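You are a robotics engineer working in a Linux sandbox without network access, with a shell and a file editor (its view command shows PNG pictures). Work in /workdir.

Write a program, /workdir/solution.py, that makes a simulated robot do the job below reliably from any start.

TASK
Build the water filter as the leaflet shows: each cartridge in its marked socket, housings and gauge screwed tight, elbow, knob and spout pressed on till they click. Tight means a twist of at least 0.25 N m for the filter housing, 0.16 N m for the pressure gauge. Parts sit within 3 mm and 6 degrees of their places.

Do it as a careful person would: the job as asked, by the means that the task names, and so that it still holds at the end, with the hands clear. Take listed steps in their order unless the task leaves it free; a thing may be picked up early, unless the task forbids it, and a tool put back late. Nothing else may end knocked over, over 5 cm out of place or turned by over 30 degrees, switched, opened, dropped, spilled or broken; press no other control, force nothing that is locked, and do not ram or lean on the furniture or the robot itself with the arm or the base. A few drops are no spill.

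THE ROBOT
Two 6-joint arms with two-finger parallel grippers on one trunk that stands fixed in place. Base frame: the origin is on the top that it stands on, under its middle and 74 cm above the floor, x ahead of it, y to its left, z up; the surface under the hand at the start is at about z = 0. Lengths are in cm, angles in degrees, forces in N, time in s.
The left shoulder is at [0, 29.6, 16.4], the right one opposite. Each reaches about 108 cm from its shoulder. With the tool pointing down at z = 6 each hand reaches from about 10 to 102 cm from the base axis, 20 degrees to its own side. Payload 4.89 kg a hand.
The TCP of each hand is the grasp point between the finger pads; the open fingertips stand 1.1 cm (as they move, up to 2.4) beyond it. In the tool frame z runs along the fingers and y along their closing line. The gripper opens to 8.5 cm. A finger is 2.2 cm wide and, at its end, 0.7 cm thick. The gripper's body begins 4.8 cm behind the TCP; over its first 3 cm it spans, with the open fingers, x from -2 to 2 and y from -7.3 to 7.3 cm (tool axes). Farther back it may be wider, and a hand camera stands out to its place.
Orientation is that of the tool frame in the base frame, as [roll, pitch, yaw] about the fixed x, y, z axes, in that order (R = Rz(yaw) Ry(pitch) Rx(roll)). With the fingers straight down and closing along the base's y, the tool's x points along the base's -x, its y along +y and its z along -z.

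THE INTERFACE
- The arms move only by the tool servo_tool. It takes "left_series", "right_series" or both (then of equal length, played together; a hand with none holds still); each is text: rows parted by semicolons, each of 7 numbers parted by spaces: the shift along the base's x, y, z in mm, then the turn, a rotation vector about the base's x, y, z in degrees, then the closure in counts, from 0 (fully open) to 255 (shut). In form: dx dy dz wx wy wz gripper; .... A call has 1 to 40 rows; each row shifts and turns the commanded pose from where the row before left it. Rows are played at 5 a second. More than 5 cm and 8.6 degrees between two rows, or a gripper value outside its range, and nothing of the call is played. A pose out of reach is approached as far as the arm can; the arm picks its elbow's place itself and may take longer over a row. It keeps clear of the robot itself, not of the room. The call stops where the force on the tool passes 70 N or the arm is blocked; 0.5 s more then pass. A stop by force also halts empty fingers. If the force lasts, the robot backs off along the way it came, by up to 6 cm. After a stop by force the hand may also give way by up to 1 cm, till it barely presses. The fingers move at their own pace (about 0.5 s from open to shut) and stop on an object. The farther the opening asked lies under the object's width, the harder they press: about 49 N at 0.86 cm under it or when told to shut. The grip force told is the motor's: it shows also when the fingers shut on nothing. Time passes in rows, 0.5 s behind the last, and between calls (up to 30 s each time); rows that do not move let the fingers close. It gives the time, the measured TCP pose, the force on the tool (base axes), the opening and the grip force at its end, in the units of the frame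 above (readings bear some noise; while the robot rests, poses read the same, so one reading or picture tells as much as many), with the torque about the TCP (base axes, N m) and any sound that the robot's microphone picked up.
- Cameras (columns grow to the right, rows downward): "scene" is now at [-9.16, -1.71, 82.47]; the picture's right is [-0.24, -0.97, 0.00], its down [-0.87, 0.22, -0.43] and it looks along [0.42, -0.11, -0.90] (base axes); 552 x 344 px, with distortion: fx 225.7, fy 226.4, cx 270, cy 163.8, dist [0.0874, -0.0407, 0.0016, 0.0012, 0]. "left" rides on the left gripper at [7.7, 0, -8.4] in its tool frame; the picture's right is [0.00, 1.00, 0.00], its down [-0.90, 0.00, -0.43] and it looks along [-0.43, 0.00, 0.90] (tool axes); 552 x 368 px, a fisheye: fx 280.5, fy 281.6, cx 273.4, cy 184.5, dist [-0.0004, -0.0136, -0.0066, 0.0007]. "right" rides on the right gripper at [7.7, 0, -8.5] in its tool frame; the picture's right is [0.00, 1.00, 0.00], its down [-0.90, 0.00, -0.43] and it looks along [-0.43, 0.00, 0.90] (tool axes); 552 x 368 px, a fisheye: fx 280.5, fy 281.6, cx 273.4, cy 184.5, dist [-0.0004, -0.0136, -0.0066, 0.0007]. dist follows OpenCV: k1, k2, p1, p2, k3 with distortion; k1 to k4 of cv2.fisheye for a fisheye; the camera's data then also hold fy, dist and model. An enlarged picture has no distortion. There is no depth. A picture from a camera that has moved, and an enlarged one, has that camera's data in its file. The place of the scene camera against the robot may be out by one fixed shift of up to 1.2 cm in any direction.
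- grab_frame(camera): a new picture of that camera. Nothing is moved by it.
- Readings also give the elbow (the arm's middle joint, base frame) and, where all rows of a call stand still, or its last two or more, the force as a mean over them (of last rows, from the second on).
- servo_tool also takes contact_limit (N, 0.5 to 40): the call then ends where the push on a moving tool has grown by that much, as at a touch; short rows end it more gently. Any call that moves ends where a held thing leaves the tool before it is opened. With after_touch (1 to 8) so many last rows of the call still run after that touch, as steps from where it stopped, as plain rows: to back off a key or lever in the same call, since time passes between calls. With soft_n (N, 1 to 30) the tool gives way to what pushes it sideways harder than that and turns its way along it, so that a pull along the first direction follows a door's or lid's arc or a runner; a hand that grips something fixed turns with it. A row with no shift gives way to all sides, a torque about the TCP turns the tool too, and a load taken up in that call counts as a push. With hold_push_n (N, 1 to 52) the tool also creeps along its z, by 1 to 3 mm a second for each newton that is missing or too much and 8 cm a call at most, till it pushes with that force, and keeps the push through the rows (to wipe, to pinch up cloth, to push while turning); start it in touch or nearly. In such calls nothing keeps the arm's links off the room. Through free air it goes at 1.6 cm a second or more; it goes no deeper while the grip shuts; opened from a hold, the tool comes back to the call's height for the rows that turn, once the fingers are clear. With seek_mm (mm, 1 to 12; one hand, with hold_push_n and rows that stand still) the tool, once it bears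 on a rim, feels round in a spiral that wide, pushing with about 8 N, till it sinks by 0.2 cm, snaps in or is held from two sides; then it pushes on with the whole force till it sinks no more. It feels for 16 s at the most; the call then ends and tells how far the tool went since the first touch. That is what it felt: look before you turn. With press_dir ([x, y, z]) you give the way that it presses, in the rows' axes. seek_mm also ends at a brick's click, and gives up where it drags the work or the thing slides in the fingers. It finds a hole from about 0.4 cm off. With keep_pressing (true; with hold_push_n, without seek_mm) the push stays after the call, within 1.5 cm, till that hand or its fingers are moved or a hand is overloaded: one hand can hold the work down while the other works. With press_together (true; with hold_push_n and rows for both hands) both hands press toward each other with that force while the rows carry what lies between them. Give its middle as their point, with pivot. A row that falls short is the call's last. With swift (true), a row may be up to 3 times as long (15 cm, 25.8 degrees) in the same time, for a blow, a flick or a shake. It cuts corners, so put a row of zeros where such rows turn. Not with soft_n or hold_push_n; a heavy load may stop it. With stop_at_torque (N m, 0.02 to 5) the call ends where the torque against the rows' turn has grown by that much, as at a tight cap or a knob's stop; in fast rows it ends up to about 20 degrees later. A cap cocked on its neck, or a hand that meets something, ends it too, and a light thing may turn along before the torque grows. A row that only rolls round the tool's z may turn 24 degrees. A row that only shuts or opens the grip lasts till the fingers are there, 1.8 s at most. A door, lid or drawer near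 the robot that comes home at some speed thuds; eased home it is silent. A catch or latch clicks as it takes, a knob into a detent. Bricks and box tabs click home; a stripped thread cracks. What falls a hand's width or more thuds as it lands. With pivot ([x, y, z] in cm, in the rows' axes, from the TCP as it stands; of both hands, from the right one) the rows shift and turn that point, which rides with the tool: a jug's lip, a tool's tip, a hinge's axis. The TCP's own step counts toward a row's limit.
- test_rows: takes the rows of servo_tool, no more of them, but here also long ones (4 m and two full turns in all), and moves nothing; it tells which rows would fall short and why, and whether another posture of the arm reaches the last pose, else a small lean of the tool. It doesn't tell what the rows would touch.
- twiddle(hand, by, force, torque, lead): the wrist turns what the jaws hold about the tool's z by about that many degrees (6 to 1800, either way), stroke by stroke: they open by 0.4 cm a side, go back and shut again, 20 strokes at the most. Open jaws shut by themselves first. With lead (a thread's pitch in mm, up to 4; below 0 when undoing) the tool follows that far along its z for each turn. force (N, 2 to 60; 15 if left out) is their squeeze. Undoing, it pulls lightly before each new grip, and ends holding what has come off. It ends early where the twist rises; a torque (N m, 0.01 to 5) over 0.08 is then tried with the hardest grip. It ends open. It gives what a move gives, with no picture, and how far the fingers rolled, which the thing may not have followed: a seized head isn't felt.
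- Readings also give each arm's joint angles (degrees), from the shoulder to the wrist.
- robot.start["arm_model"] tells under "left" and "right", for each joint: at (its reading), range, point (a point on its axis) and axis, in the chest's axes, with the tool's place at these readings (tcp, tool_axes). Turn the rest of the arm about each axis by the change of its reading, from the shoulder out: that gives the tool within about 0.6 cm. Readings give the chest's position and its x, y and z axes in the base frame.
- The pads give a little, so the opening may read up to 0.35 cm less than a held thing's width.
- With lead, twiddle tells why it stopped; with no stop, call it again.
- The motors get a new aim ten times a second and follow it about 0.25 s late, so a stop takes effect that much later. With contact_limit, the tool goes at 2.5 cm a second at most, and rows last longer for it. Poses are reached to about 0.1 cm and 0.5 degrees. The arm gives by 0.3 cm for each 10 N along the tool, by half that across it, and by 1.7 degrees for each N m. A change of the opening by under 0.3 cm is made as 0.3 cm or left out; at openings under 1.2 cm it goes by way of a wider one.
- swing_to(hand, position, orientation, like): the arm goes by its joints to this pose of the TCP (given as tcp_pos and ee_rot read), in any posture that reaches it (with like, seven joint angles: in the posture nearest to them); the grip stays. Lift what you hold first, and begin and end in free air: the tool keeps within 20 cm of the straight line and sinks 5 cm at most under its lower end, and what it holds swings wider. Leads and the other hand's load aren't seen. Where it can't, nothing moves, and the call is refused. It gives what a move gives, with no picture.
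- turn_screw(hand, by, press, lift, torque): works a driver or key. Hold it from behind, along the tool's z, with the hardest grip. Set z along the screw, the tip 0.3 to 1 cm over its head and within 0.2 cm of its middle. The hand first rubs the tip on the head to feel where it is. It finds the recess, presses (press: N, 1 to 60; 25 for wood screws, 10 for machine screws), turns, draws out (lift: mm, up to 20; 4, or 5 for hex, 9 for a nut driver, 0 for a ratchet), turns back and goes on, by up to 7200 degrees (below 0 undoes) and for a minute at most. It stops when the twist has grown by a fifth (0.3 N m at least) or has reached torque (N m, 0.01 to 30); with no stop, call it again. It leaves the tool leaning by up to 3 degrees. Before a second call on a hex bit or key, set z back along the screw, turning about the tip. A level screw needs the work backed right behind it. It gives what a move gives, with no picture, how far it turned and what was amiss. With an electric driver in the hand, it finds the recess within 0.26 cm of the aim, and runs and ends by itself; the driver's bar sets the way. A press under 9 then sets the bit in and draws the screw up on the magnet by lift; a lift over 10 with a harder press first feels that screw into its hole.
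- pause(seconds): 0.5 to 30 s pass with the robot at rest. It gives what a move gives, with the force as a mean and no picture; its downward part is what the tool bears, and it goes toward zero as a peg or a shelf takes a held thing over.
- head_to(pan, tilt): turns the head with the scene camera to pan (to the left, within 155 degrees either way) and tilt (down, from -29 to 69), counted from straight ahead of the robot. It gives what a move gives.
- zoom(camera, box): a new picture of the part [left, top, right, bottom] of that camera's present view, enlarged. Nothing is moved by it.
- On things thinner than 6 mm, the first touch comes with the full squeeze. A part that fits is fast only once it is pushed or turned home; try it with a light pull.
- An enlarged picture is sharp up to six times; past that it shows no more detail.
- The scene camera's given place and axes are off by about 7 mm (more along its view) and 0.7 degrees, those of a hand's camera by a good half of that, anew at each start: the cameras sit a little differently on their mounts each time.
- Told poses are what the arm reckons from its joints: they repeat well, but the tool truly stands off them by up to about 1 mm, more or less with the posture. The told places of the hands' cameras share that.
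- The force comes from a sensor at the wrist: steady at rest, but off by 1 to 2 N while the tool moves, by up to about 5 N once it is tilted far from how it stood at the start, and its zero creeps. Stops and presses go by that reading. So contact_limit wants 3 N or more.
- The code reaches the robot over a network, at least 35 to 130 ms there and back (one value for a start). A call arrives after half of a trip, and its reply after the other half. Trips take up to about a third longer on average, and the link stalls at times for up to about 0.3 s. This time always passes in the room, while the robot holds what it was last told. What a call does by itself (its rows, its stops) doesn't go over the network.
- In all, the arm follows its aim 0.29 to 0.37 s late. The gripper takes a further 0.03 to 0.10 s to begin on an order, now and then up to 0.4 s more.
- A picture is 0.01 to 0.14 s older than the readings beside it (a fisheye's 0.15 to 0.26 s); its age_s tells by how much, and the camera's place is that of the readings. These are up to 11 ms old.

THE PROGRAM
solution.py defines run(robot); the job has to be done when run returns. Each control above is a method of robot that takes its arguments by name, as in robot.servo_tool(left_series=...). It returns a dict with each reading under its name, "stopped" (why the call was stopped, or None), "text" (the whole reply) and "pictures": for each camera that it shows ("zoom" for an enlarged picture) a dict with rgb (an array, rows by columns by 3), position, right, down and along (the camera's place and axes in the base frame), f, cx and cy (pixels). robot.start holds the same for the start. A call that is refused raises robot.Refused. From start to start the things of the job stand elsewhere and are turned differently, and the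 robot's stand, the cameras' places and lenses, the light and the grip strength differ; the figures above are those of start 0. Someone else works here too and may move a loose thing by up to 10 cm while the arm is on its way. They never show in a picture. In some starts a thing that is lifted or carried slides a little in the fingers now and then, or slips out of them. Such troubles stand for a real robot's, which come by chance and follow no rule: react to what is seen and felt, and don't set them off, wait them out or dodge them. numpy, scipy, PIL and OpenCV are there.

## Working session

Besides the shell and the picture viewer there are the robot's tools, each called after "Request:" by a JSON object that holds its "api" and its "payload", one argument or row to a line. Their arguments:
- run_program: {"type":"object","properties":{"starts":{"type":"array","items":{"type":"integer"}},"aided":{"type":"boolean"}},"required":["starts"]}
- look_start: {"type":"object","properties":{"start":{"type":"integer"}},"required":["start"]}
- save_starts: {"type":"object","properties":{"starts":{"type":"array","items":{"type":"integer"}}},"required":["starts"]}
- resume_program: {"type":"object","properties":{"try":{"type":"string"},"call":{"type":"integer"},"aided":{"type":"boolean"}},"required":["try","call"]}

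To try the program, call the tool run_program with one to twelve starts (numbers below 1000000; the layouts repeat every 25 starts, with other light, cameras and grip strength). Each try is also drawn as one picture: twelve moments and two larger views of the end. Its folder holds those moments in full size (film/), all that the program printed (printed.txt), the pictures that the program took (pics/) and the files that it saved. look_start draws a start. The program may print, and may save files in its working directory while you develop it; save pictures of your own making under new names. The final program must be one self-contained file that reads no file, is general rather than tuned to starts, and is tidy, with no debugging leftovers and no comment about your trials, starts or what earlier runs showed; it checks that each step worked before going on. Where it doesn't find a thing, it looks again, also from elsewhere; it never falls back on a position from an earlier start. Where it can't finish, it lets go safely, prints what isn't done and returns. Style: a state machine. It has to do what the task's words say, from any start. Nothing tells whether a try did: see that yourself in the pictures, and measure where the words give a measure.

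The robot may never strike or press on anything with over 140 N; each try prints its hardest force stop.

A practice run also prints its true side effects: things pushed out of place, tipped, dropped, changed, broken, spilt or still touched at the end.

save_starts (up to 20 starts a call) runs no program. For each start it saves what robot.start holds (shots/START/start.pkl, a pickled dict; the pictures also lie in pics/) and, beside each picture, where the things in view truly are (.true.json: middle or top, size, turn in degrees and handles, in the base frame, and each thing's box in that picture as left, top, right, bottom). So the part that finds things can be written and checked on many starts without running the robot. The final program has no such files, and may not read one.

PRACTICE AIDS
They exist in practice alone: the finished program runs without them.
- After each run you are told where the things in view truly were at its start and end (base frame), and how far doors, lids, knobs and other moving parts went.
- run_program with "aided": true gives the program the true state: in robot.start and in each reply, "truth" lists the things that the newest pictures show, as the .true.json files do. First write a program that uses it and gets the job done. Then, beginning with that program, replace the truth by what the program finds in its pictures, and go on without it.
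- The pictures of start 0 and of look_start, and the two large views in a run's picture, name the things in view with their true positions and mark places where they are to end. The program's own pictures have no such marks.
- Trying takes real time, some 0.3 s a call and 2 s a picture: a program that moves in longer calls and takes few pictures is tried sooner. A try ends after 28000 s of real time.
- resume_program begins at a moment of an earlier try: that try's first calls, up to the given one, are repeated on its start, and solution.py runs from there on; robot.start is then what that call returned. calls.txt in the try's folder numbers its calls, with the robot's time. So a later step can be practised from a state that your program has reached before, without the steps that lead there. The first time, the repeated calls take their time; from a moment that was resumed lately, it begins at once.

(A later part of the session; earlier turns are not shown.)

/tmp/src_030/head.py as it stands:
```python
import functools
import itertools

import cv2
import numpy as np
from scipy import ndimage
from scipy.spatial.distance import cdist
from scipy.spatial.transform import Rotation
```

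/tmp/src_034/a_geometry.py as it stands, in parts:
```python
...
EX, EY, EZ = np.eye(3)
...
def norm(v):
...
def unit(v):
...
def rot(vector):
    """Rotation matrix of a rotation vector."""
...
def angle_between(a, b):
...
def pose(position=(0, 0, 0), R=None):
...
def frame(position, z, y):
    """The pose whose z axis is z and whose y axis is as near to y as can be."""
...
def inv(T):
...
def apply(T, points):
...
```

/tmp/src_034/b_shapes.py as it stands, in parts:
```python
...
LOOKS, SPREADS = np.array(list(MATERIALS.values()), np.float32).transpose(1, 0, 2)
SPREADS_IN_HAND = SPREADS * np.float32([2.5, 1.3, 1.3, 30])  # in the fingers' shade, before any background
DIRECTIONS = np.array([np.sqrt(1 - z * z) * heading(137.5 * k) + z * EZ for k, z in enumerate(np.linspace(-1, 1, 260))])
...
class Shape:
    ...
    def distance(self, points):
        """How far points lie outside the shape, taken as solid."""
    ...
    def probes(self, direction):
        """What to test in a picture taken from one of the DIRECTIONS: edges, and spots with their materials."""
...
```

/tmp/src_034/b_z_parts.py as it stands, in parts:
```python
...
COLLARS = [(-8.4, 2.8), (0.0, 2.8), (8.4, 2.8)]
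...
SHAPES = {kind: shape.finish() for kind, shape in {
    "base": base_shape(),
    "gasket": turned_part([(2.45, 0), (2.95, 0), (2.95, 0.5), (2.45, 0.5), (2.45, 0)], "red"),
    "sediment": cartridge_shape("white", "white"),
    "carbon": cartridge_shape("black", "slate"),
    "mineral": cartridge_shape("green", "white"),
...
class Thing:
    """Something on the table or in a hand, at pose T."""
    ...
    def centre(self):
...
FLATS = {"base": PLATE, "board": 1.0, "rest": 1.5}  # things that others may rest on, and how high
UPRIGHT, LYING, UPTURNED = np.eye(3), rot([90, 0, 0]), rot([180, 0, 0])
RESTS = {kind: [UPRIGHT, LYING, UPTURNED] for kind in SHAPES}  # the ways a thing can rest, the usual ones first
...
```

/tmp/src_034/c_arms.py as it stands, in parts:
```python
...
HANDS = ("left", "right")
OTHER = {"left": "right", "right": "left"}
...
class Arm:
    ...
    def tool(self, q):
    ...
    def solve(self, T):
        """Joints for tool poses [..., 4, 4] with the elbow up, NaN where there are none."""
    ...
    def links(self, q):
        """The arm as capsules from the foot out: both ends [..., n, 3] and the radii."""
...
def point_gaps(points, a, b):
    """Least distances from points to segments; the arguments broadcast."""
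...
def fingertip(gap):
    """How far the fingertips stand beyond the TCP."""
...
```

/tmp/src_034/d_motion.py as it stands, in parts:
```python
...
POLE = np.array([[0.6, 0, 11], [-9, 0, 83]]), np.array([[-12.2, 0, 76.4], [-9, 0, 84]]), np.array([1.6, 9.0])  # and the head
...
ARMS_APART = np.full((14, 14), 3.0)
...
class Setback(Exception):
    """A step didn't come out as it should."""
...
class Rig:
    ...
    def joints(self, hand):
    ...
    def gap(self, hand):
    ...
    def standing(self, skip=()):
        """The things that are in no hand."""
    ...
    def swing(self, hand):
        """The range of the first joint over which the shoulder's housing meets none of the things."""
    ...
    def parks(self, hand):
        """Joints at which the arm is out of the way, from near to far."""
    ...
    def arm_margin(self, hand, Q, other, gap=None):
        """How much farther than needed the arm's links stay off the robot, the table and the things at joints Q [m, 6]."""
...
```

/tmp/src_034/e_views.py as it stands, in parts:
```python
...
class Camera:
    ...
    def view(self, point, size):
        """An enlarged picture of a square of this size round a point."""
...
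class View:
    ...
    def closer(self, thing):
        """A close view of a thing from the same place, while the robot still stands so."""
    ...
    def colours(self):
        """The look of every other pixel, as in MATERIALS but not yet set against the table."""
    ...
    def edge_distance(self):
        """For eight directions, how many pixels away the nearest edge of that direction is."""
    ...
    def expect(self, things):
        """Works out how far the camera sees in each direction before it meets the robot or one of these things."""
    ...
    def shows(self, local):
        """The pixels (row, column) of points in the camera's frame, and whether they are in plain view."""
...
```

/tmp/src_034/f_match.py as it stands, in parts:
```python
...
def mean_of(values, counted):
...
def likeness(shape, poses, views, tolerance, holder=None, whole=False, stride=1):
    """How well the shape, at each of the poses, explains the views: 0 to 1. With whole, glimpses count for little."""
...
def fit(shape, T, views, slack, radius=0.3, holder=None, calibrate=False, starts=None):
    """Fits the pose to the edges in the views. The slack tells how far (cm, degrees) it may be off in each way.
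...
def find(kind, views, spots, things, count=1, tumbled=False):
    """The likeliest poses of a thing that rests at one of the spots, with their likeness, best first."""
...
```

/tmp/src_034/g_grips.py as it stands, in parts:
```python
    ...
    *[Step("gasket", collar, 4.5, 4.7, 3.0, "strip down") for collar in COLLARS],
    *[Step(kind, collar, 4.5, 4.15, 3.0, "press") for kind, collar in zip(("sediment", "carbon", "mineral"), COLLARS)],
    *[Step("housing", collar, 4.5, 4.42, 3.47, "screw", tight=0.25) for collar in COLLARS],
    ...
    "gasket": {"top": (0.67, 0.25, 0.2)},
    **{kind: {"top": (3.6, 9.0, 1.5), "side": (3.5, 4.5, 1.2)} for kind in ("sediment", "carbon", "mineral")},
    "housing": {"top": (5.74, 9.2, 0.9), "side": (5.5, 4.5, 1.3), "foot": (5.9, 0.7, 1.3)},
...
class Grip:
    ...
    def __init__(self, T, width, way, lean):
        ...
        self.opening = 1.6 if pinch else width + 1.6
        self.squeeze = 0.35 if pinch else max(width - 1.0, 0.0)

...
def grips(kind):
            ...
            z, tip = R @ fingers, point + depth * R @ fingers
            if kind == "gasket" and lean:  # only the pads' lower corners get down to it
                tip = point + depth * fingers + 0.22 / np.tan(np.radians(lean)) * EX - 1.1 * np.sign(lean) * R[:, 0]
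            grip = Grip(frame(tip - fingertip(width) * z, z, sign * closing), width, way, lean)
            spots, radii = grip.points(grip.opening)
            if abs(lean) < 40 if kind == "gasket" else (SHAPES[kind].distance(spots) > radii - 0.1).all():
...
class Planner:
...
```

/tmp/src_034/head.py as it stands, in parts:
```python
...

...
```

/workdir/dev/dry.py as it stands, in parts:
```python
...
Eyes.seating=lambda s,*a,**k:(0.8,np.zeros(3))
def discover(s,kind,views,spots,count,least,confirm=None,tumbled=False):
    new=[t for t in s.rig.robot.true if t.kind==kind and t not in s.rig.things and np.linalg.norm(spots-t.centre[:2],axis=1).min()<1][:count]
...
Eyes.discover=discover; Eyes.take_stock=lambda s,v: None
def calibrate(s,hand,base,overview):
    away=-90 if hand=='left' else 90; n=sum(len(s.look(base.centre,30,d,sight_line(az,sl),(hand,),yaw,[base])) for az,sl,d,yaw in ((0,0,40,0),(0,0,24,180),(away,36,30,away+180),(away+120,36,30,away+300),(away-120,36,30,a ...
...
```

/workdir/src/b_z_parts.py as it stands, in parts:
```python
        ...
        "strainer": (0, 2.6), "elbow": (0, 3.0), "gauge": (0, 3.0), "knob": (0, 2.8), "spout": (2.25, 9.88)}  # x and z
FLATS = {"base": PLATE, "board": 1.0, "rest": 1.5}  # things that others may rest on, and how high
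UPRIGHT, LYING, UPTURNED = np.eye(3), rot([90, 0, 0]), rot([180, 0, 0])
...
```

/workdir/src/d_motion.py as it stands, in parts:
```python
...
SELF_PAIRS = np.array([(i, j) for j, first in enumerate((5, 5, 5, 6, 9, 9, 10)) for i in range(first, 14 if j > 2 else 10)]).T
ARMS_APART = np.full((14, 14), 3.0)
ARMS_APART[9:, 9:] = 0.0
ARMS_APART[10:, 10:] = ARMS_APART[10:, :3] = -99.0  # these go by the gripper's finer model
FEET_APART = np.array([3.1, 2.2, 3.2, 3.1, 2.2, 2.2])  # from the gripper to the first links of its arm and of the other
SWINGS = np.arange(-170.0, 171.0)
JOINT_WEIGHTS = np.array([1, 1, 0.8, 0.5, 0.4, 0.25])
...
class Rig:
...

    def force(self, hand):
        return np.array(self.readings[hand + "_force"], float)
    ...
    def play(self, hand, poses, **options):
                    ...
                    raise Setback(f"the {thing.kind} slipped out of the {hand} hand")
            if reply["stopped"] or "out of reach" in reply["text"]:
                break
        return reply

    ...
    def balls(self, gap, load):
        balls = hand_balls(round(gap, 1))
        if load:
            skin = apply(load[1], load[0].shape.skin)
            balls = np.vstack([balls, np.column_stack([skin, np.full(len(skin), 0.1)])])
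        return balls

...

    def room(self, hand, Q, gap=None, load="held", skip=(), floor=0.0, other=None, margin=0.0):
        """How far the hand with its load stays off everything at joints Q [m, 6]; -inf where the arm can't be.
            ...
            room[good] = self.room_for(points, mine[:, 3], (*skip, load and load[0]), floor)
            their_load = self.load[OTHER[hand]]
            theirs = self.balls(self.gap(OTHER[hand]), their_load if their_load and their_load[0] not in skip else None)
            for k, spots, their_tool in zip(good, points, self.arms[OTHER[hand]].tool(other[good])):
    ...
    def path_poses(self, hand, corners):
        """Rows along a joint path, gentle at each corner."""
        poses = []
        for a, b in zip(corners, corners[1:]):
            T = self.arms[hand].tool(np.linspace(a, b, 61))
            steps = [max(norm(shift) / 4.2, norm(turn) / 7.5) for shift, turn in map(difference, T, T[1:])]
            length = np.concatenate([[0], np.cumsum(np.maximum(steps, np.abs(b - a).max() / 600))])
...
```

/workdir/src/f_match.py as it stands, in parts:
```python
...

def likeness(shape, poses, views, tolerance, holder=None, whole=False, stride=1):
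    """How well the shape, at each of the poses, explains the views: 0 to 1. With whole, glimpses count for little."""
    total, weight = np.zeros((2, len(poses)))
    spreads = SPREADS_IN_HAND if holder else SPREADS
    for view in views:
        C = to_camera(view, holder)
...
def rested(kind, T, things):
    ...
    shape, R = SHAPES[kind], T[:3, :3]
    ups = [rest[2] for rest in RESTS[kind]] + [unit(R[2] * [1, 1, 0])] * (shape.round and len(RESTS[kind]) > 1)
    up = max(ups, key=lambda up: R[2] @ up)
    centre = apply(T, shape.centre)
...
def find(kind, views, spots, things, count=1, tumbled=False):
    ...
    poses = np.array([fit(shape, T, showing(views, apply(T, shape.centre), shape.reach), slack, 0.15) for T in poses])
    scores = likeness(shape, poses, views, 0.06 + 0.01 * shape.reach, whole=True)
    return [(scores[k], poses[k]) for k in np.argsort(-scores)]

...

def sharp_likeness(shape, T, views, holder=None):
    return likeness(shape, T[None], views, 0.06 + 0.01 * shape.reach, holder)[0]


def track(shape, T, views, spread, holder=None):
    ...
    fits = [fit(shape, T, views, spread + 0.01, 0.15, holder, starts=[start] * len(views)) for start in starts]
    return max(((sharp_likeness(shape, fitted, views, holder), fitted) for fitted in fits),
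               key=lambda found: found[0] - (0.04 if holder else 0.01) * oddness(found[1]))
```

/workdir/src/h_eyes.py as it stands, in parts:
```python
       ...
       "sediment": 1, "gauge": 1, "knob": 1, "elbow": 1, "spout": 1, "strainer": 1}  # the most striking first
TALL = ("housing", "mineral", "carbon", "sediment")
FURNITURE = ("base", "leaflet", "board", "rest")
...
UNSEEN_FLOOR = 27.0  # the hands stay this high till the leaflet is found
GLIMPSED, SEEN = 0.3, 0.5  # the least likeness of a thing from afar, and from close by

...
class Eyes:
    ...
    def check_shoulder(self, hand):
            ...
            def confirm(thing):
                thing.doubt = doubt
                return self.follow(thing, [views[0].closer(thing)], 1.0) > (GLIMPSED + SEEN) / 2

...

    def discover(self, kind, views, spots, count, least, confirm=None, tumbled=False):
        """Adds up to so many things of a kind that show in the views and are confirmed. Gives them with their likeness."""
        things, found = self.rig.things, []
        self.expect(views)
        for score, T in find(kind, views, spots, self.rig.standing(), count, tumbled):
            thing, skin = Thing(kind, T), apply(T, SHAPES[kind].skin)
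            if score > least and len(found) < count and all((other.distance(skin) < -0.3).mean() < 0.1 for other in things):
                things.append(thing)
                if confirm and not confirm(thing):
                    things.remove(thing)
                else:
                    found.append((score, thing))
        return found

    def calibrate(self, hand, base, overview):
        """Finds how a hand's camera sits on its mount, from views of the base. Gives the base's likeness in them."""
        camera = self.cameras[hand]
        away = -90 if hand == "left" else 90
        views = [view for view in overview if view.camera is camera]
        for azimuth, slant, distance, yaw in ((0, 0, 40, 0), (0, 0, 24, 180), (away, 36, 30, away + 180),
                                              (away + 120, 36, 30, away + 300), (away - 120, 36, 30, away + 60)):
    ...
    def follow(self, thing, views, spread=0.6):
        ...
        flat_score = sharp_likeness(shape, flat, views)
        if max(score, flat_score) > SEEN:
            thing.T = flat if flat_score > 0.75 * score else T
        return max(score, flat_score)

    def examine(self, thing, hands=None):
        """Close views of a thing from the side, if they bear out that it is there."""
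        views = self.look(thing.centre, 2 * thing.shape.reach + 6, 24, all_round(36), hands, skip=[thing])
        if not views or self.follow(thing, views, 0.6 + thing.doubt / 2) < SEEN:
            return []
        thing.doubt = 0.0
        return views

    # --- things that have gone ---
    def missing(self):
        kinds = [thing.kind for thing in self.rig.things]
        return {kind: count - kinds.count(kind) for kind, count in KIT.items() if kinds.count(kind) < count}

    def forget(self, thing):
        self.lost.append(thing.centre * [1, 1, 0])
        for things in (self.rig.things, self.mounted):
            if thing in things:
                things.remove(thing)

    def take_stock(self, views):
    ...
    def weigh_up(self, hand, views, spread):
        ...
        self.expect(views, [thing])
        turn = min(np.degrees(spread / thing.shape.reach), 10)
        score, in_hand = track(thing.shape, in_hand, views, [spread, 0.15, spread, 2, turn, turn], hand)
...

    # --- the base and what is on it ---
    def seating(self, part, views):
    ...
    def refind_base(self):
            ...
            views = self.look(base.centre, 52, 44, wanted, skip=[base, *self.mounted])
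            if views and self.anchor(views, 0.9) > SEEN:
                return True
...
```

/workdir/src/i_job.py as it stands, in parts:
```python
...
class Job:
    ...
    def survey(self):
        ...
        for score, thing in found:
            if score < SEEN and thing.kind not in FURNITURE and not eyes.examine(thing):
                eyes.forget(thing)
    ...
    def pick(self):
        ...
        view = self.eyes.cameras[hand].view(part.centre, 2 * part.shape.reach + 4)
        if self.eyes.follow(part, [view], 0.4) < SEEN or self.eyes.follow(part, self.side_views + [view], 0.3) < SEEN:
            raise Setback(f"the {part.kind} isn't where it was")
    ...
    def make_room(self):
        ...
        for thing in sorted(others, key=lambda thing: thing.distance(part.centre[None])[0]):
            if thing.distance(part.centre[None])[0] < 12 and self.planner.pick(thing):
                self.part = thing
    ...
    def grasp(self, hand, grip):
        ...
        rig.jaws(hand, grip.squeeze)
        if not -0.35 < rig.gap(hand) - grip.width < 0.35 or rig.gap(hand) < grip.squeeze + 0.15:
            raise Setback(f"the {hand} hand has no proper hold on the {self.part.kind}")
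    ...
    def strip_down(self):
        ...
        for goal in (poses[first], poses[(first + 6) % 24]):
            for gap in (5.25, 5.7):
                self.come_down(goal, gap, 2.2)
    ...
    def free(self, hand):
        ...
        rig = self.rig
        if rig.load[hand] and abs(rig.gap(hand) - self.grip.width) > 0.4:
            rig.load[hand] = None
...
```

View /tmp/m.png

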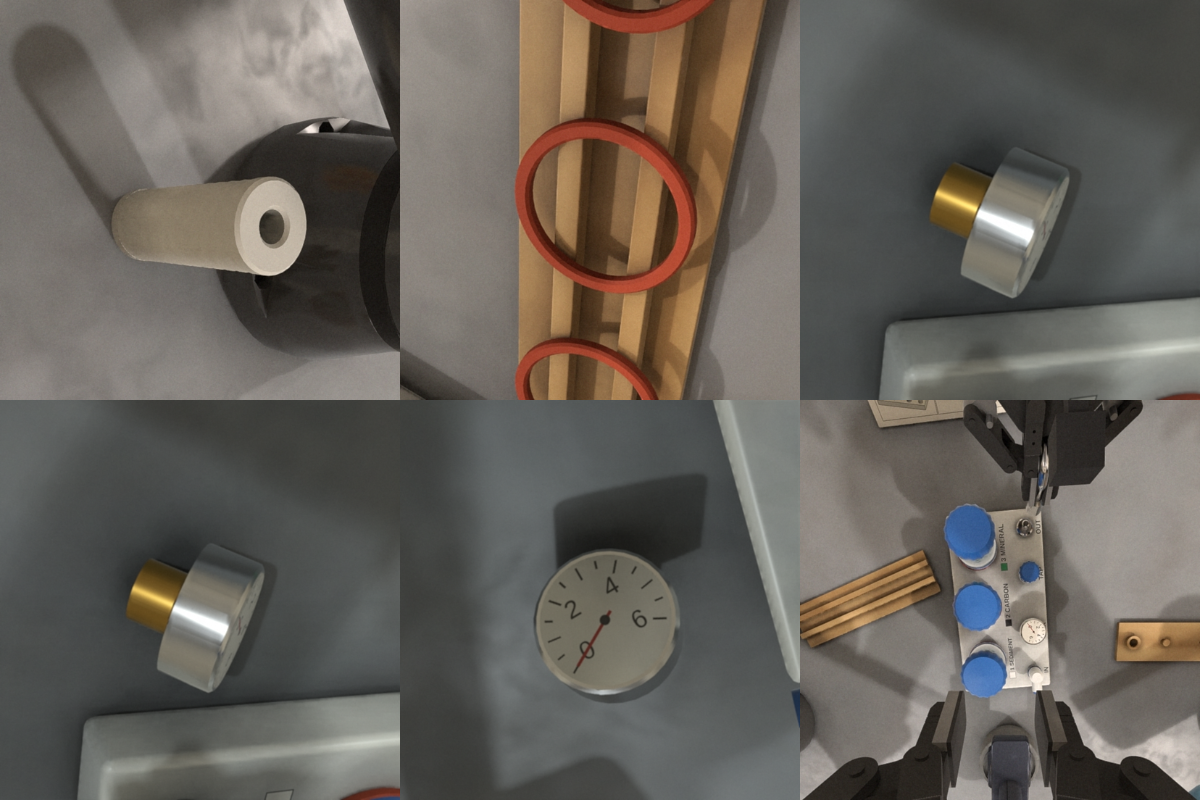

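```bash
cd /workdir; grep -n -A22 "^MATERIALS" src/b_shapes.py; cat > /tmp/t.py <<'EOF'
exec(open('dev/off.py').read())
ims=[]
def parts(shape,T,view,tol):
    local=(inv(view.T)@T)[None]; c=apply(local[0],shape.centre); d=(-(c@local[0,:3,:3])@DIRECTIONS.T).argmax()
    R,shift=local[:,:3,:3].transpose(0,2,1),local[:,None,:3,3]
    points,tangents,spots,materials=shape.probes(d); points,tangents=points@R+shift,tangents@R
    row,column,seen=view.shows(points); along=tangents[...,:2]*points[...,2:]-points[...,:2]*tangents[...,2:]
    bins=np.rint(np.arctan2(along[...,1],along[...,0])*8/np.pi).astype(int)%8
    off=view.edge_distance[bins,row,column]/(1.5+tol*view.f/np.maximum(points[...,2],1)); e=mean_of(np.maximum(1-off*off,0),seen)
    row,column,s2=view.shows(spots@R+shift); odd=(view.colours[row>>1,column>>1]-view.camera.table-LOOKS[materials])/SPREADS[materials]
    return 'edges %.2f seen %.2f colours %.2f odd %s table %s'%(e[0],seen.mean(),mean_of(1/(1+((odd*odd).sum(-1)/8)**2),s2)[0],np.median(odd[0],0).round(1),view.camera.table)
for f,call,name,want,kind,at in (('034_start2',208,'failed',208,'sediment',(17.3,47)),('034_start2',100,'next_step',98,'gasket',(27.4,23.5)),('034_start2',1393,'set_aside',1391,'base',(26,1))):
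    job=J(f,call,name); v=[v for v in job.recent if v.call==want][0]
    t=min([t for t in v.truth if t['name']==NAMES[kind]],key=lambda t:norm(np.array(t['centre'][:2])-at))
    T=pose((0,0,0),rot([0,0,t['yaw']])); T[:3,3]=t['centre']-apply(T,SHAPES[kind].centre)
    if kind=='base': T=job.eyes.base.T
    th=Thing(kind,T); v.expect([x for x in job.rig.things if norm(x.centre-th.centre)>2])
    s,T2=track(th.shape,T,[v],[.6,.6,.3,3,3,6] if kind!='base' else [.9,.9,0,0,0,2.7]); print(kind,v.camera.name,round(s,2),dd(T,T2),parts(th.shape,T2,v,0.06+0.01*th.shape.reach))
    if kind=='base':
        T2=fit(th.shape,T,[v],[.9,.9,.01,.01,.01,2.7],0.15); print(' plain',dd(T,T2),parts(th.shape,T2,v,0.06+0.01*th.shape.reach))
    ims.append(overlay(v,[Thing(kind,T2)],crop=1.2))
    e=(v.edge_distance.min(0)==0).astype(np.uint8)*255; ims.append(e)
mont(ims[::2]+ims[1::2],3)
EOF
python3 /tmp/t.py
```

```text
6:MATERIALS = {
7-    "around": ((0, 0, 0, 0), (9, 9, 9, 0.035)),
8-    "white": ((0.38, 0.02, -0.045, 0), (0.24, 0.035, 0.04, 9)),
9-    "paper": ((0.24, 0.03, -0.06, 0.2), (0.3, 0.06, 0.07, 0.08)),
10-    "grey": ((-0.2, 0.0, -0.02, 0), (0.28, 0.04, 0.05, 9)),
11-    "chrome": ((-0.05, 0.03, -0.03, 0), (0.33, 0.05, 0.06, 9)),
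12-    "slate": ((-0.35, 0.01, 0.02, 0), (0.24, 0.03, 0.03, 9)),
13-    "black": ((-0.88, 0.02, 0.01, 0), (0.2, 0.03, 0.035, 9)),
14-    "hole": ((-1.1, 0.0, -0.05, 0), (0.45, 0.15, 0.15, 9)),
15-    "blue": ((-0.22, -0.36, 0.39, 0), (0.28, 0.14, 0.1, 9)),
16-    "clear": ((0.0, -0.16, 0.14, 0), (0.26, 0.05, 0.05, 9)),
17-    "green": ((-0.45, -0.49, -0.32, 0), (0.28, 0.12, 0.08, 9)),
18-    "red": ((-0.44, 0.62, -0.24, 0), (0.3, 0.15, 0.08, 9)),
19-    "brass": ((-0.32, 0.24, -0.59, 0), (0.3, 0.09, 0.17, 9)),
20-    "wood": ((-0.2, 0.2, -0.29, 0), (0.36, 0.05, 0.07, 9)),
21-}
22-MATERIAL = {name: k for k, name in enumerate(MATERIALS)}
23-LOOKS, SPREADS = np.array(list(MATERIALS.values()), np.float32).transpose(1, 0, 2)
24-SPREADS_IN_HAND = SPREADS * np.float32([2.5, 1.3, 1.3, 30])  # in the fingers' shade, before any background
25-DIRECTIONS = np.array([np.sqrt(1 - z * z) * heading(137.5 * k) + z * EZ for k, z in enumerate(np.linspace(-1, 1, 260))])
26-
27-
28-def some(array, count):
sediment left 0.46 [ 0.05 -0.07  0.33] [-0.5  0.   0. ] edges 0.95 seen 1.00 colours 0.58 odd [-1.1  0.1 -0.2  0. ] table [ 5.08  0.04 -0.04  0.  ]
gasket left 0.57 [-0.12 -0.19 -0.04] [-0.8  0.4  0. ] edges 0.93 seen 1.00 colours 0.74 odd [-0.1  0.  -0.   0.1] table [ 5.07  0.04 -0.04  0.  ]
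base left 0.48 [1.08 0.04 0.  ] [-0.  -0.   0.2] edges 0.84 seen 0.39 colours 0.76 odd [-0.6  0.   0.   0. ] table [ 5.04  0.04 -0.04  0.  ]
 plain [ 0.03 -0.04  0.  ] [-0.  -0.   0.2] edges 1.00 seen 0.41 colours 0.59 odd [-0.6 -0.   0.   0. ] table [ 5.04  0.04 -0.04  0.  ]
```

View /tmp/m.png

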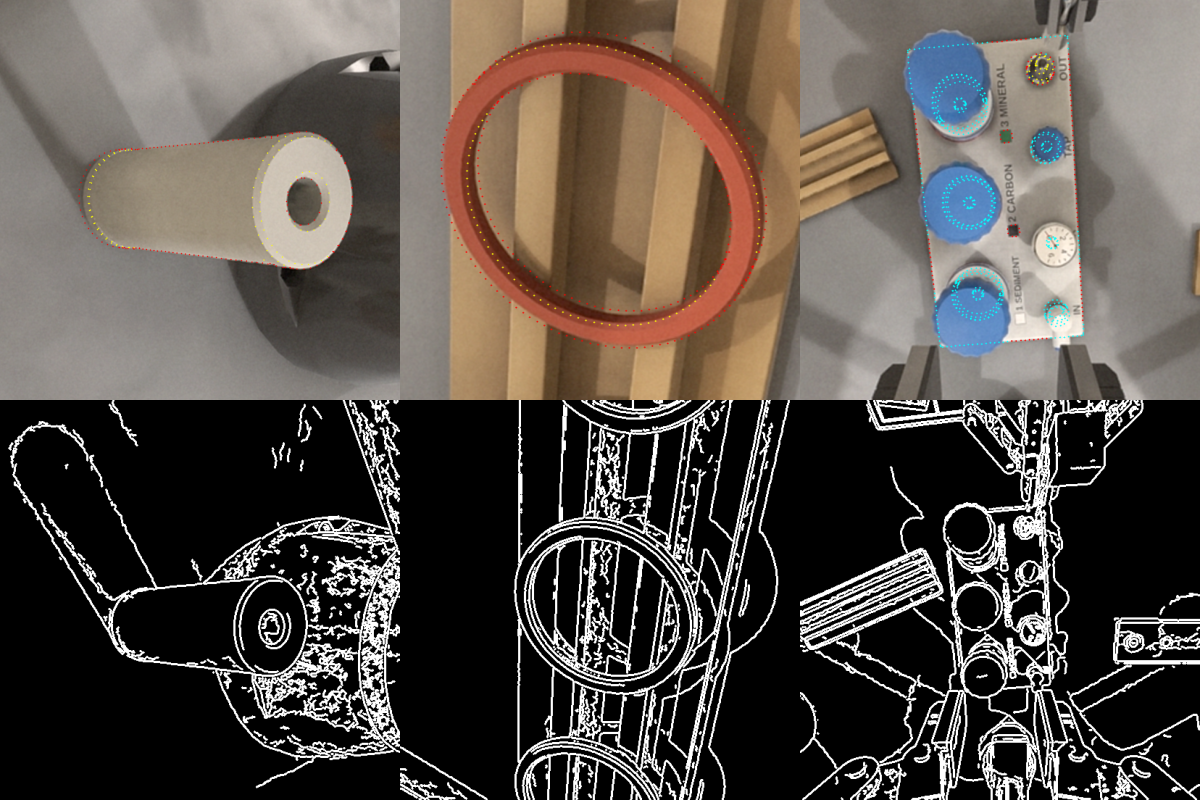

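```bash
cd /workdir; cat > dev/score.py <<'EOF'
exec(open('/workdir/dev/off.py').read())
import re
def terms(shape,T,view,tol):
    local=(inv(view.T)@T)[None]; c=apply(local[0],shape.centre); d=(-(c@local[0,:3,:3])@DIRECTIONS.T).argmax()
    R,shift=local[:,:3,:3].transpose(0,2,1),local[:,None,:3,3]
    points,tangents,spots,materials=shape.probes(d); points,tangents=points@R+shift,tangents@R
    row,column,seen=view.shows(points); along=tangents[...,:2]*points[...,2:]-points[...,:2]*tangents[...,2:]
    bins=np.rint(np.arctan2(along[...,1],along[...,0])*8/np.pi).astype(int)%8
    off=view.edge_distance[bins,row,column]/(1.5+tol*view.f/np.maximum(points[...,2],1)); e=mean_of(np.maximum(1-off*off,0),seen)[0]
    row,column,s2=view.shows(spots@R+shift); raw=(view.colours[row>>1,column>>1]-view.camera.table-LOOKS[materials])[0]
    return e,seen.mean(),raw[s2[0]],materials[s2[0]]
if __name__=='__main__':
  out=[]
  for folder in sys.argv[1:]:
    calls={}
    for l in open('/workdir/runs/%s/log.txt'%folder):
        m=re.match(r' +follow #(\d+) (\w+) ([\d.]+) views 1 at \[([^]]*)\]',l)
        if m: calls[int(m[1])]=(m[2],float(m[3]),np.array(m[4].split(),float))
    for f in sorted(glob.glob('/workdir/runs/%s/state_*.pkl'%folder)):
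        n,name=re.match(r'state_(\d+)_(\w+)',os.path.basename(f)).groups()
        if not any(int(n)-120<c<=int(n) for c in calls): continue
        job=J(folder,int(n),name)
        for v in job.recent:
            if v.call not in calls: continue
            kind,old,at=calls.pop(v.call); shape=SHAPES[kind]
            true=[t for t in v.truth or [] if t['name']==NAMES[kind]]
            others=[t for t in job.rig.things if norm(t.centre-at)>2.5 or t.kind in FURNITURE]
            v.expect(others); r=find(kind,[v],around(at,1.3),[t for t in others if t.kind in FLATS],1,True)
            if not r: continue
            s,T=max((track(shape,T,[v],[.4,.4,.3,3,3,6]) for _,T in r[:2]),key=lambda x:x[0])
            good=any(norm(apply(T,shape.centre)-t['centre'])<1.0 for t in true); there=any(norm(at-t['centre'])<3 for t in true)
            if good or not there: out.append((folder,v.call,kind,good,old,s,*terms(shape,T,v,0.06+0.01*shape.reach)))
        del job
  pickle.dump(out,open('/tmp/score_%s.pkl'%sys.argv[1],'wb')); print(len(out))
EOF
export OMP_NUM_THREADS=1 OPENBLAS_NUM_THREADS=1; (python3 dev/score.py 034_start2 034_start24 034_start3 2>&1 | tail -3) & (python3 dev/score.py 034_start1 034_start9 034_start17 2>&1 | tail -3); wait
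```

```text
    find spout ['0.72 [ 39.9 -19.4   0.6]', '0.63 [ 40.1 -18.9  -0.3]', '0.48 [ 39.  -20.8   1.4]'] 0s
    find spout ['0.48 [ 40.5 -18.6   0.2]', '0.47 [ 39.4 -19.7  -0.6]', '0.39 [ 39.9 -17.6  -1.1]'] 0s
155
    find gauge ['0.67 [ 16.3 -26.3   1.6]', '0.64 [ 16.  -26.4   1.2]', '0.57 [ 16.1 -26.3   2.3]'] 0s
    find gauge ['0.79 [ 16.2 -26.3   1.6]', '0.52 [ 16.2 -26.4   2.4]', '0.52 [ 16.2 -26.3   2.6]'] 0s
162
```

```bash
cd /workdir; cat > /tmp/t.py <<'EOF'
exec(open('dev/off.py').read())
D=sum((pickle.load(open(f,'rb')) for f in glob.glob('/tmp/score_*.pkl')),[])
def col(raw,mat,k): odd=raw/(SPREADS*k)[mat]; return np.mean(1/(1+((odd*odd).sum(-1)/8)**2)) if len(raw) else 0
def own(raw,mat,k): m=mat>0; return col(raw[m],mat[m],k)
one=np.ones(4)
rules={'now':lambda e,r,m:e*col(r,m,one),'e2 wide':lambda e,r,m:e*e*col(r,m,[2.5,1.3,1.3,30]),'e2 own':lambda e,r,m:e*e*own(r,m,one),'e2 own1.5':lambda e,r,m:e*e*own(r,m,[1.5,1,1,1]),
 'e2 around2':lambda e,r,m:e*e*col(r,m,[1.5,1,1,2]),'e2 around4':lambda e,r,m:e*e*col(r,m,[1.5,1,1,4]),'e3 around3':lambda e,r,m:e**3*col(r,m,[1.5,1,1,3]),'e around3':lambda e,r,m:e*col(r,m,[1.5,1,1,3])}
for name,f in rules.items():
    S=np.array([f(d[6],d[8],d[9])*d[7]/(d[7]+0.2) for d in D]); g=np.array([d[3] for d in D])
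    print('%-11s'%name,'pos',np.percentile(S[g],[0,1,3,10,50]).round(2),'neg',np.percentile(S[~g],[50,80,90,97,100]).round(2),g.sum(),(~g).sum())
for d in sorted([d for d in D if d[3]],key=lambda d:rules['e2 around2'](d[6],d[8],d[9])*d[7]/(d[7]+.2))[:9]+sorted([d for d in D if not d[3]],key=lambda d:-rules['e2 around2'](d[6],d[8],d[9])*d[7]/(d[7]+.2))[:9]:
    print(d[0][4:],d[1:5],'now %.2f e %.2f seen %.2f own %.2f around %.2f'%(d[5],d[6],d[7],own(d[8],d[9],one),col(d[8][d[9]==0],d[9][d[9]==0],one)))
EOF
python3 /tmp/t.py
```

```text
now         pos [0.43 0.49 0.52 0.58 0.68] neg [0.35 0.43 0.47 0.66 0.77] 208 109
e2 wide     pos [0.28 0.37 0.47 0.57 0.72] neg [0.26 0.35 0.46 0.67 0.76] 208 109
e2 own      pos [0.26 0.34 0.42 0.53 0.68] neg [0.19 0.28 0.33 0.57 0.73] 208 109
e2 own1.5   pos [0.27 0.36 0.43 0.54 0.7 ] neg [0.22 0.31 0.34 0.59 0.73] 208 109
e2 around2  pos [0.26 0.35 0.44 0.52 0.67] neg [0.22 0.31 0.39 0.63 0.75] 208 109
e2 around4  pos [0.26 0.37 0.46 0.53 0.7 ] neg [0.23 0.32 0.41 0.64 0.75] 208 109
e3 around3  pos [0.15 0.25 0.36 0.45 0.65] neg [0.13 0.22 0.34 0.59 0.74] 208 109
e around3   pos [0.45 0.53 0.56 0.63 0.72] neg [0.39 0.46 0.51 0.68 0.77] 208 109
start1 (852, 'gauge', True, 0.33) now 0.43 e 0.58 seen 1.00 own 0.92 around 0.85
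start1 (850, 'gauge', True, 0.47) now 0.48 e 0.67 seen 1.00 own 0.84 around 0.85
start3 (184, 'gasket', True, 0.59) now 0.49 e 0.70 seen 1.00 own 0.95 around 0.66
start1 (856, 'gauge', True, 0.34) now 0.53 e 0.67 seen 1.00 own 0.91 around 1.00
start1 (866, 'gauge', True, 0.66) now 0.58 e 0.74 seen 1.00 own 0.89 around 1.00
start1 (864, 'gauge', True, 0.65) now 0.56 e 0.75 seen 1.00 own 0.83 around 1.00
start17 (505, 'housing', True, 0.67) now 0.52 e 0.83 seen 0.56 own 0.90 around 0.80
start3 (137, 'gasket', True, 0.56) now 0.55 e 0.78 seen 1.00 own 0.95 around 0.67
start2 (752, 'housing', True, 0.69) now 0.56 e 0.81 seen 0.50 own 0.94 around 1.00
start9 (220, 'gasket', False, 0.75) now 0.77 e 0.98 seen 0.84 own 0.94 around 1.00
start9 (216, 'gasket', False, 0.68) now 0.71 e 0.94 seen 1.00 own 0.88 around 0.95
start1 (843, 'gauge', False, 0.05) now 0.68 e 0.94 seen 1.00 own 0.85 around 0.89
start9 (214, 'gasket', False, 0.65) now 0.67 e 0.95 seen 1.00 own 0.78 around 0.95
start17 (14, 'mineral', False, 0.26) now 0.61 e 0.83 seen 1.00 own 0.82 around 0.99
start2 (349, 'sediment', False, 0.29) now 0.58 e 0.86 seen 0.53 own 0.93 around 0.93
start2 (216, 'mineral', False, 0.4) now 0.49 e 0.90 seen 1.00 own 0.56 around 0.80
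start17 (17, 'sediment', False, 0.25) now 0.55 e 0.76 seen 1.00 own 0.83 around 0.95
start2 (351, 'mineral', False, 0.35) now 0.47 e 0.90 seen 1.00 own 0.56 around 0.72
```

```bash
cd /workdir; cat > /tmp/e3.py <<'EOF'
exec(open('/workdir/dev/ed.py').read())
# clearances
sub(M,'''ARMS_APART = np.full((14, 14), 3.0)
ARMS_APART[9:, 9:] = 0.0
''','''ARMS_APART = np.full((14, 14), 3.5)
ARMS_APART[3:5, 3:] = ARMS_APART[3:, 3:5] = 7.0  # the elbows are bulkier than their capsules
ARMS_APART[9:, 9:] = 0.0
''')
sub(M,'''SWINGS = np.arange''','''LOAD_APART = np.array([0, 0, 0, 4, 4, 1, 1] * 2 + [1, 1, 1, 0, 0])  # from a load to its arm, the other arm and the pole
SWINGS = np.arange''')
sub(M,'''            their_load = self.load[OTHER[hand]]
''','''            if load:
                room[good] = np.minimum(room[good], self.load_room(hand, Q[good], other[good], load))
            their_load = self.load[OTHER[hand]]
''')
sub(M,'''    def room(self, hand, Q, gap=None''','''    def load_room(self, hand, Q, other, load):
        """How far a load stays off the robot's links at joints Q."""
        (a, b, r), (c, d, _) = self.arms[hand].links(Q), self.arms[OTHER[hand]].links(other)
        starts, ends = (np.hstack([own[:, :7], theirs[:, :10], np.tile(pole, (len(Q), 1, 1))])
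                        for own, theirs, pole in ((a, c, POLE[0]), (b, d, POLE[1])))
        T, points = self.arms[hand].tool(Q) @ load[1], load[0].shape.skin[::4]
        points = points @ T[:, :3, :3].transpose(0, 2, 1) + T[:, None, :3, 3]
        gaps = point_gaps(points[:, :, None], starts[:, None], ends[:, None]).min(1)
        return (gaps - np.concatenate([r[:7], r[:10], POLE[2]]) - LOAD_APART).min(1)

    def room(self, hand, Q, gap=None''')
sub(M,'''            if reply["stopped"] or "out of reach" in reply["text"]:
                break
''','''            self.bumped |= "leant on" in reply["text"]
            if reply["stopped"] or "out of reach" in reply["text"]:
                break
''')
sub(M,'''    def force(self, hand):''','''    def holds(self, hand, grip):
        """Whether the fingers press on something as wide as the grip is meant for."""
        return abs(self.gap(hand) - grip.width) < 0.35 and self.readings[hand + "_grasp_force"] > 3

    def force(self, hand):''')
sub(M,'''        """Rows along a joint path, gentle at each corner."""
        poses = []
''','''        """Rows along a joint path, gentle at each corner and slower with a load."""
        poses, pace = [], 2.4 if self.load[hand] else 4.2
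''')
sub(M,"max(norm(shift) / 4.2, norm(turn) / 7.5)","max(norm(shift) / pace, norm(turn) / 7.5)")
sub(J,"        if not -0.35 < rig.gap(hand) - grip.width < 0.35 or rig.gap(hand) < grip.squeeze + 0.15:","        if not rig.holds(hand, grip):")
sub(J,"        if rig.load[hand] and abs(rig.gap(hand) - self.grip.width) > 0.4:","        if rig.load[hand] and not rig.holds(hand, self.grip):")
sub(G,"        self.squeeze = 0.35 if pinch else max(width - 1.0, 0.0)","        self.squeeze = width - 0.32 if pinch else max(width - 1.0, 0.0)")
sub(G,'''            grip = Grip(frame(tip - fingertip(width) * z, z, sign * closing), width, way, lean)
''','''            grip = Grip(frame(tip - fingertip(width) * z, z, sign * closing), 0.5 if corner else width, way, lean)
''')
sub(G,'''            if kind == "gasket" and lean:  # only the pads' lower corners get down to it
''','''            corner = kind == "gasket" and lean != 0  # only the pads' lower corners get down to it
            if corner:
''')
# rests
sub(P,'''             spout=[''','''             gauge=[UPRIGHT, rot([50, 0, 0]), LYING, UPTURNED], knob=[UPRIGHT, rot([82, 0, 0]), LYING, UPTURNED],
             spout=[''')
sub(F,"    ups = [rest[2] for rest in RESTS[kind]] + [unit(R[2] * [1, 1, 0])] * (shape.round and len(RESTS[kind]) > 1)\n",
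"    ups = [unit(R[2] * [1, 1, 0]) * norm(rest[2, :2]) + rest[2, 2] * EZ if shape.round else rest[2] for rest in RESTS[kind]]\n")
# scores
sub(F,'''def likeness(shape, poses, views, tolerance, holder=None, whole=False, stride=1):''','''def likeness(shape, poses, views, tolerance, holder=None, whole=False, stride=1, lenient=False):''')
sub(F,"    spreads = SPREADS_IN_HAND if holder else SPREADS\n","    spreads = LENIENT_SPREADS if holder or lenient else SPREADS\n")
sub(B,"SPREADS_IN_HAND = SPREADS * np.float32([2.5, 1.3, 1.3, 30])  # in the fingers' shade, before any background","LENIENT_SPREADS = SPREADS * np.float32([2.5, 1.3, 1.3, 30])  # in any shade, before any background")
sub(F,'''def sharp_likeness(shape, T, views, holder=None):
    return likeness(shape, T[None], views, 0.06 + 0.01 * shape.reach, holder)[0]
''','''def sharp_likeness(shape, T, views, holder=None, lenient=False):
    return likeness(shape, T[None], views, 0.06 + 0.01 * shape.reach, holder, lenient=lenient)[0]


def mistaken(thing, views):
    """Whether a cartridge looks more like one of the other two."""
    return thing.kind in CARTRIDGES and thing.kind != max(CARTRIDGES, key=lambda kind: sharp_likeness(SHAPES[kind], thing.T, views))
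''')
sub(F,'''    return max(((sharp_likeness(shape, fitted, views, holder), fitted) for fitted in fits),
               key=lambda found: found[0] - (0.04 if holder else 0.01) * oddness(found[1]))
''','''    best = max(fits, key=lambda T: sharp_likeness(shape, T, views, holder, True) - (0.04 if holder else 0.01) * oddness(T))
    return sharp_likeness(shape, best, views, holder), best
''')
sub(P,'''FLATS = {''','''CARTRIDGES = ("sediment", "carbon", "mineral")
FLATS = {''')
sub(G,'zip(("sediment", "carbon", "mineral"), COLLARS)','zip(CARTRIDGES, COLLARS)')
sub(G,'for kind in ("sediment", "carbon", "mineral")}','for kind in CARTRIDGES}')
sub(H,'TALL = ("housing", "mineral", "carbon", "sediment")','TALL = ("housing", *CARTRIDGES)')
sub(H,"GLIMPSED, SEEN = 0.3, 0.5  # the least likeness of a thing from afar, and from close by","GLIMPSED, LIKELY, SEEN = 0.3, 0.42, 0.55  # grades of likeness")
sub(H,"[views[0].closer(thing)], 1.0) > (GLIMPSED + SEEN) / 2","[views[0].closer(thing)], 1.0) > LIKELY - 0.02")
span(H,"    def discover(","    def calibrate(",'''    def discover(self, kind, views, spots, count, least, confirm=None, tumbled=False):
        """Adds up to so many things of a kind that show in the views and are confirmed. Gives them with their likeness."""
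        def has_room(thing):
            skin = apply(thing.T, thing.shape.skin)
            return all((other.distance(skin) < -0.3).mean() < 0.1 and (other.kind != kind or norm(other.centre - thing.centre) > 1)
                       for other in things if other is not thing)

        things, found = self.rig.things, []
        self.expect(views)
        candidates = [(score, Thing(kind, T)) for score, T in find(kind, views, spots, self.rig.standing(), count, tumbled)]
        for score, thing in [(score, thing) for score, thing in candidates if score > least and not mistaken(thing, views)]:
            if len(found) < count and has_room(thing):
                things.append(thing)
                if (confirm is None or confirm(thing)) and has_room(thing):
                    found.append((score, thing))
                else:
                    things.remove(thing)
        return found

''')
span(H,"        if max(score, flat_score) > SEEN:","    # --- things that have gone",'''        T = flat if flat_score > 0.75 * score else T
        if mistaken(Thing(thing.kind, T), views):
            return 0.0
        if max(score, flat_score) > LIKELY:
            thing.T = T
        return max(score, flat_score)

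    def examine(self, thing):
        """Close views of a thing, from more sides where the first leaves doubt, if they bear out that it is there."""
        views, wanted = [], all_round(36)
        for enough in (SEEN, LIKELY + 0.04, LIKELY):
            views += self.look(thing.centre, 2 * thing.shape.reach + 6, 24, wanted, skip=[thing])
            score = self.follow(thing, views, 0.6 + thing.doubt / 2) if views else 0.0
            if score > enough:
                thing.doubt = 0.0
                return views
            if score < enough - 0.2:
                break
            wanted = [sight for sight in all_round(36) if all(angle_between(sight, view.T[:3, 2]) > 40 for view in views)] or -EZ
        return []

''')
span(H,"        turn = min(np.degrees(spread / thing.shape.reach), 10)","    # --- the base and what",'''        best = 0.0
        for spread, most in ((spread, 10), (2.0, 25)):  # it may have slid or swung between the fingers
            turn = min(np.degrees(spread / thing.shape.reach), most)
            score, found = track(thing.shape, in_hand, views, [spread, 0.15, spread, 2, turn, turn / (1 + most // 20)], hand)
            if score > max(best * 1.25, GLIMPSED - 0.05):
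                best, rig.load[hand], thing.T = score, (thing, found), rig.tool(hand) @ found
            if best > SEEN:
                break
        if not best:
            raise Setback(f"the {thing.kind} isn't to be seen in the {hand} hand")
        return best

''')
span(H,"            if views and self.anchor(views, 0.9) > SEEN:",None,'''            if not views:
                continue
            self.expect(views, [base, *self.mounted])
            former, tried = base.T, []
            for T in [former, *[T for _, T in find("base", views, around(base.centre, 14), [], 1)]]:
                if angle_between(former[:3, 0], T[:3, 0]) < 60:
                    self.move_base(T)
                    self.expect(views, [base])
                    tried.append(track(base.shape, T, views, [0.9, 0.9, 0, 0, 0, 2.7]))
            score, T = max(tried, key=lambda found: found[0])
            self.move_base(T if score > LIKELY else former)
            if score > LIKELY:
                return True
        return False
''')
sub(J,"if self.eyes.follow(part, [view], 0.4) < SEEN or self.eyes.follow(part, self.side_views + [view], 0.3) < SEEN:","if self.eyes.follow(part, [view], 0.4) < LIKELY or self.eyes.follow(part, self.side_views + [view], 0.3) < LIKELY:")
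sub(J,"if score < SEEN and thing.kind not in FURNITURE","if score < 0.5 and thing.kind not in FURNITURE")
sub(J,"            if thing.distance(part.centre[None])[0] < 12 and self.planner.pick(thing):","            if (thing.kind == part.kind or thing.distance(part.centre[None])[0] < 12) and self.planner.pick(thing):")
sub(J,"for gap in (5.25, 5.7):","for gap in (5.0, 5.4):")
sub(F,'''    scores = likeness(shape, poses, views, 0.06 + 0.01 * shape.reach, whole=True)
''','''    scores = likeness(shape, poses, views, 0.06 + 0.01 * shape.reach, whole=True)
''')
EOF
python3 /tmp/e3.py; cat > /tmp/t.py <<'EOF'
exec(open('dev/off.py').read())
job=J('034_start1',206,'pick'); rig=job.rig; th=job.part; job.planner.tried.clear()
print([(t.kind,t.centre.round(1)) for t in rig.things if t.kind in('gasket','rest','carbon','mineral')], job.planner.pick(th))
print(rig.swing('left'),rig.swing('right'),rig.joints('left'),rig.joints('right'))
for g in grips('gasket')[:6:2]+grips('gasket')[-4::2]:
  for hand in HANDS:
    poses=th.T@spins(th.shape)@g.T; Q=rig.arms[hand].solve(poses); ok=np.isfinite(Q).all(1)
    if ok.any():
        o=np.broadcast_to(rig.parks(OTHER[hand])[-1],Q[ok].shape)
        print(round(g.cost),hand,ok.sum(),rig.arm_margin(hand,Q[ok],o,1.6).round(1)[:12],rig.room(hand,Q[ok],1.6,None,[th],other=o).round(1)[:12])
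    else: print(round(g.cost),hand,'no ik')
EOF
python3 /tmp/t.py;  dev/lg.sh 034_start1 150 | sed -n '/^NEXT_STEP #2[5-9][0-9]/,/^CARRY/p' | head -12; dev/lg.sh 034_start1 170 | grep -E "find (gasket|rest)" | head -2
```

```text
    pick #0 None
[('rest', array([20.7, 47. ,  0.7])), ('gasket', array([21.5, 56. ,  1.7])), ('gasket', array([21.2, 55.7,  1.4])), ('mineral', array([40. , -0.1,  5. ])), ('carbon', array([40.6, 46.1,  5.2])), ('gasket', array([27.7, 20.3,  3.2]))] None
(-180, 180) (-180, 180) [-69.  -15.6 129.4  89.5  98.4 110. ] [  47.8   23.7   87.9  106.6   68.9 -103.1]
0 left 10 [-0.9 -1.3 -1.8 -1.6 -0.8 -0.5 -0.3 -0.3 -0.4 -0.6] [-inf -inf -inf -inf -inf -inf -inf -inf -inf -inf]
0 right no ik
106 left 13 [ 2.9  3.4  3.5  1.9 -0.  -1.9 -3.6 -5.3 -6.5 -6.4 -0.2  1.1] [-0.1 -0.1 -0.1 -0.1 -inf -inf -inf -inf -inf -inf -inf -0.1]
106 right no ik
106 left 12 [ 2.9  3.4  3.5  3.3  2.8  2.  -0.8 -2.5 -3.9 -0.2  1.1  2.2] [-0.1 -0.1 -0.1 -0.1 -0.1 -0.1 -inf -inf -inf -inf -0.1 -0.1]
106 right no ik
141 left 14 [ 1.1  1.7  2.5  3.1  3.6  3.1  0.9 -1.7 -4.6 -7.3 -8.5  1.6] [-0.1 -0.1 -0.1 -0.1 -0.1 -0.1 -0.1 -inf -inf -inf -inf -0.1]
141 right 6 [-8.9 -6.2 -5.5 -3.3 -2.  -1.2] [-inf -inf -inf -inf -inf -inf]
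141 left 11 [ 3.4  3.7  3.2  4.5  4.8 -0.8 -4.1 -7.8  1.6  3.2  3.2] [-0.1 -0.1 -0.1 -0.1 -0.1 -inf -inf -inf -0.1 -0.1 -0.1]
141 right 7 [-8.9 -6.2 -5.5 -4.5 -3.3 -2.  -0.7] [-inf -inf -inf -inf -inf -inf -inf]
NEXT_STEP #264 t645 cpu145 gasket
LOCATE #264 t645 cpu145 gasket
    follow #266 gasket 0.65 views 1 at [21.44 55.92  1.75] moved [-0.06 -0.23  0.  ] [ 0.1  0.1 -0. ] err [-0.16  0.02 -0.05]
PICK #266 t649 cpu145 gasket
    pick #266 left top lean 51 on True
    follow #270 gasket 0.68 views 1 at [21.52 55.89  1.75] moved [ 0.07 -0.02  0.  ] [ 0.1  0.1 -0. ] err [-0.08 -0.01 -0.05]
    follow #270 gasket 0.68 views 2 at [21.5  55.91  1.73] moved [-0.02  0.02 -0.02] [-0.  -0.1  0. ] err [-0.1   0.01 -0.07]
CARRY #276 t670 cpu147 gasket
    find rest ['0.62 [20.7 47.   0.7]', '0.61 [20.7 47.   0.7]', '0.57 [ 26.4 -14.1   1.8]'] 7s
    find gasket ['0.56 [20.7 47.1  1.5]', '0.54 [21.2 55.5  1.8]', '0.51 [21.2 55.7  1.4]', '0.51 [20.1 38.5  2.1]', '0.25 [ 50.7 -77.5  -0.7]'] 2s
```

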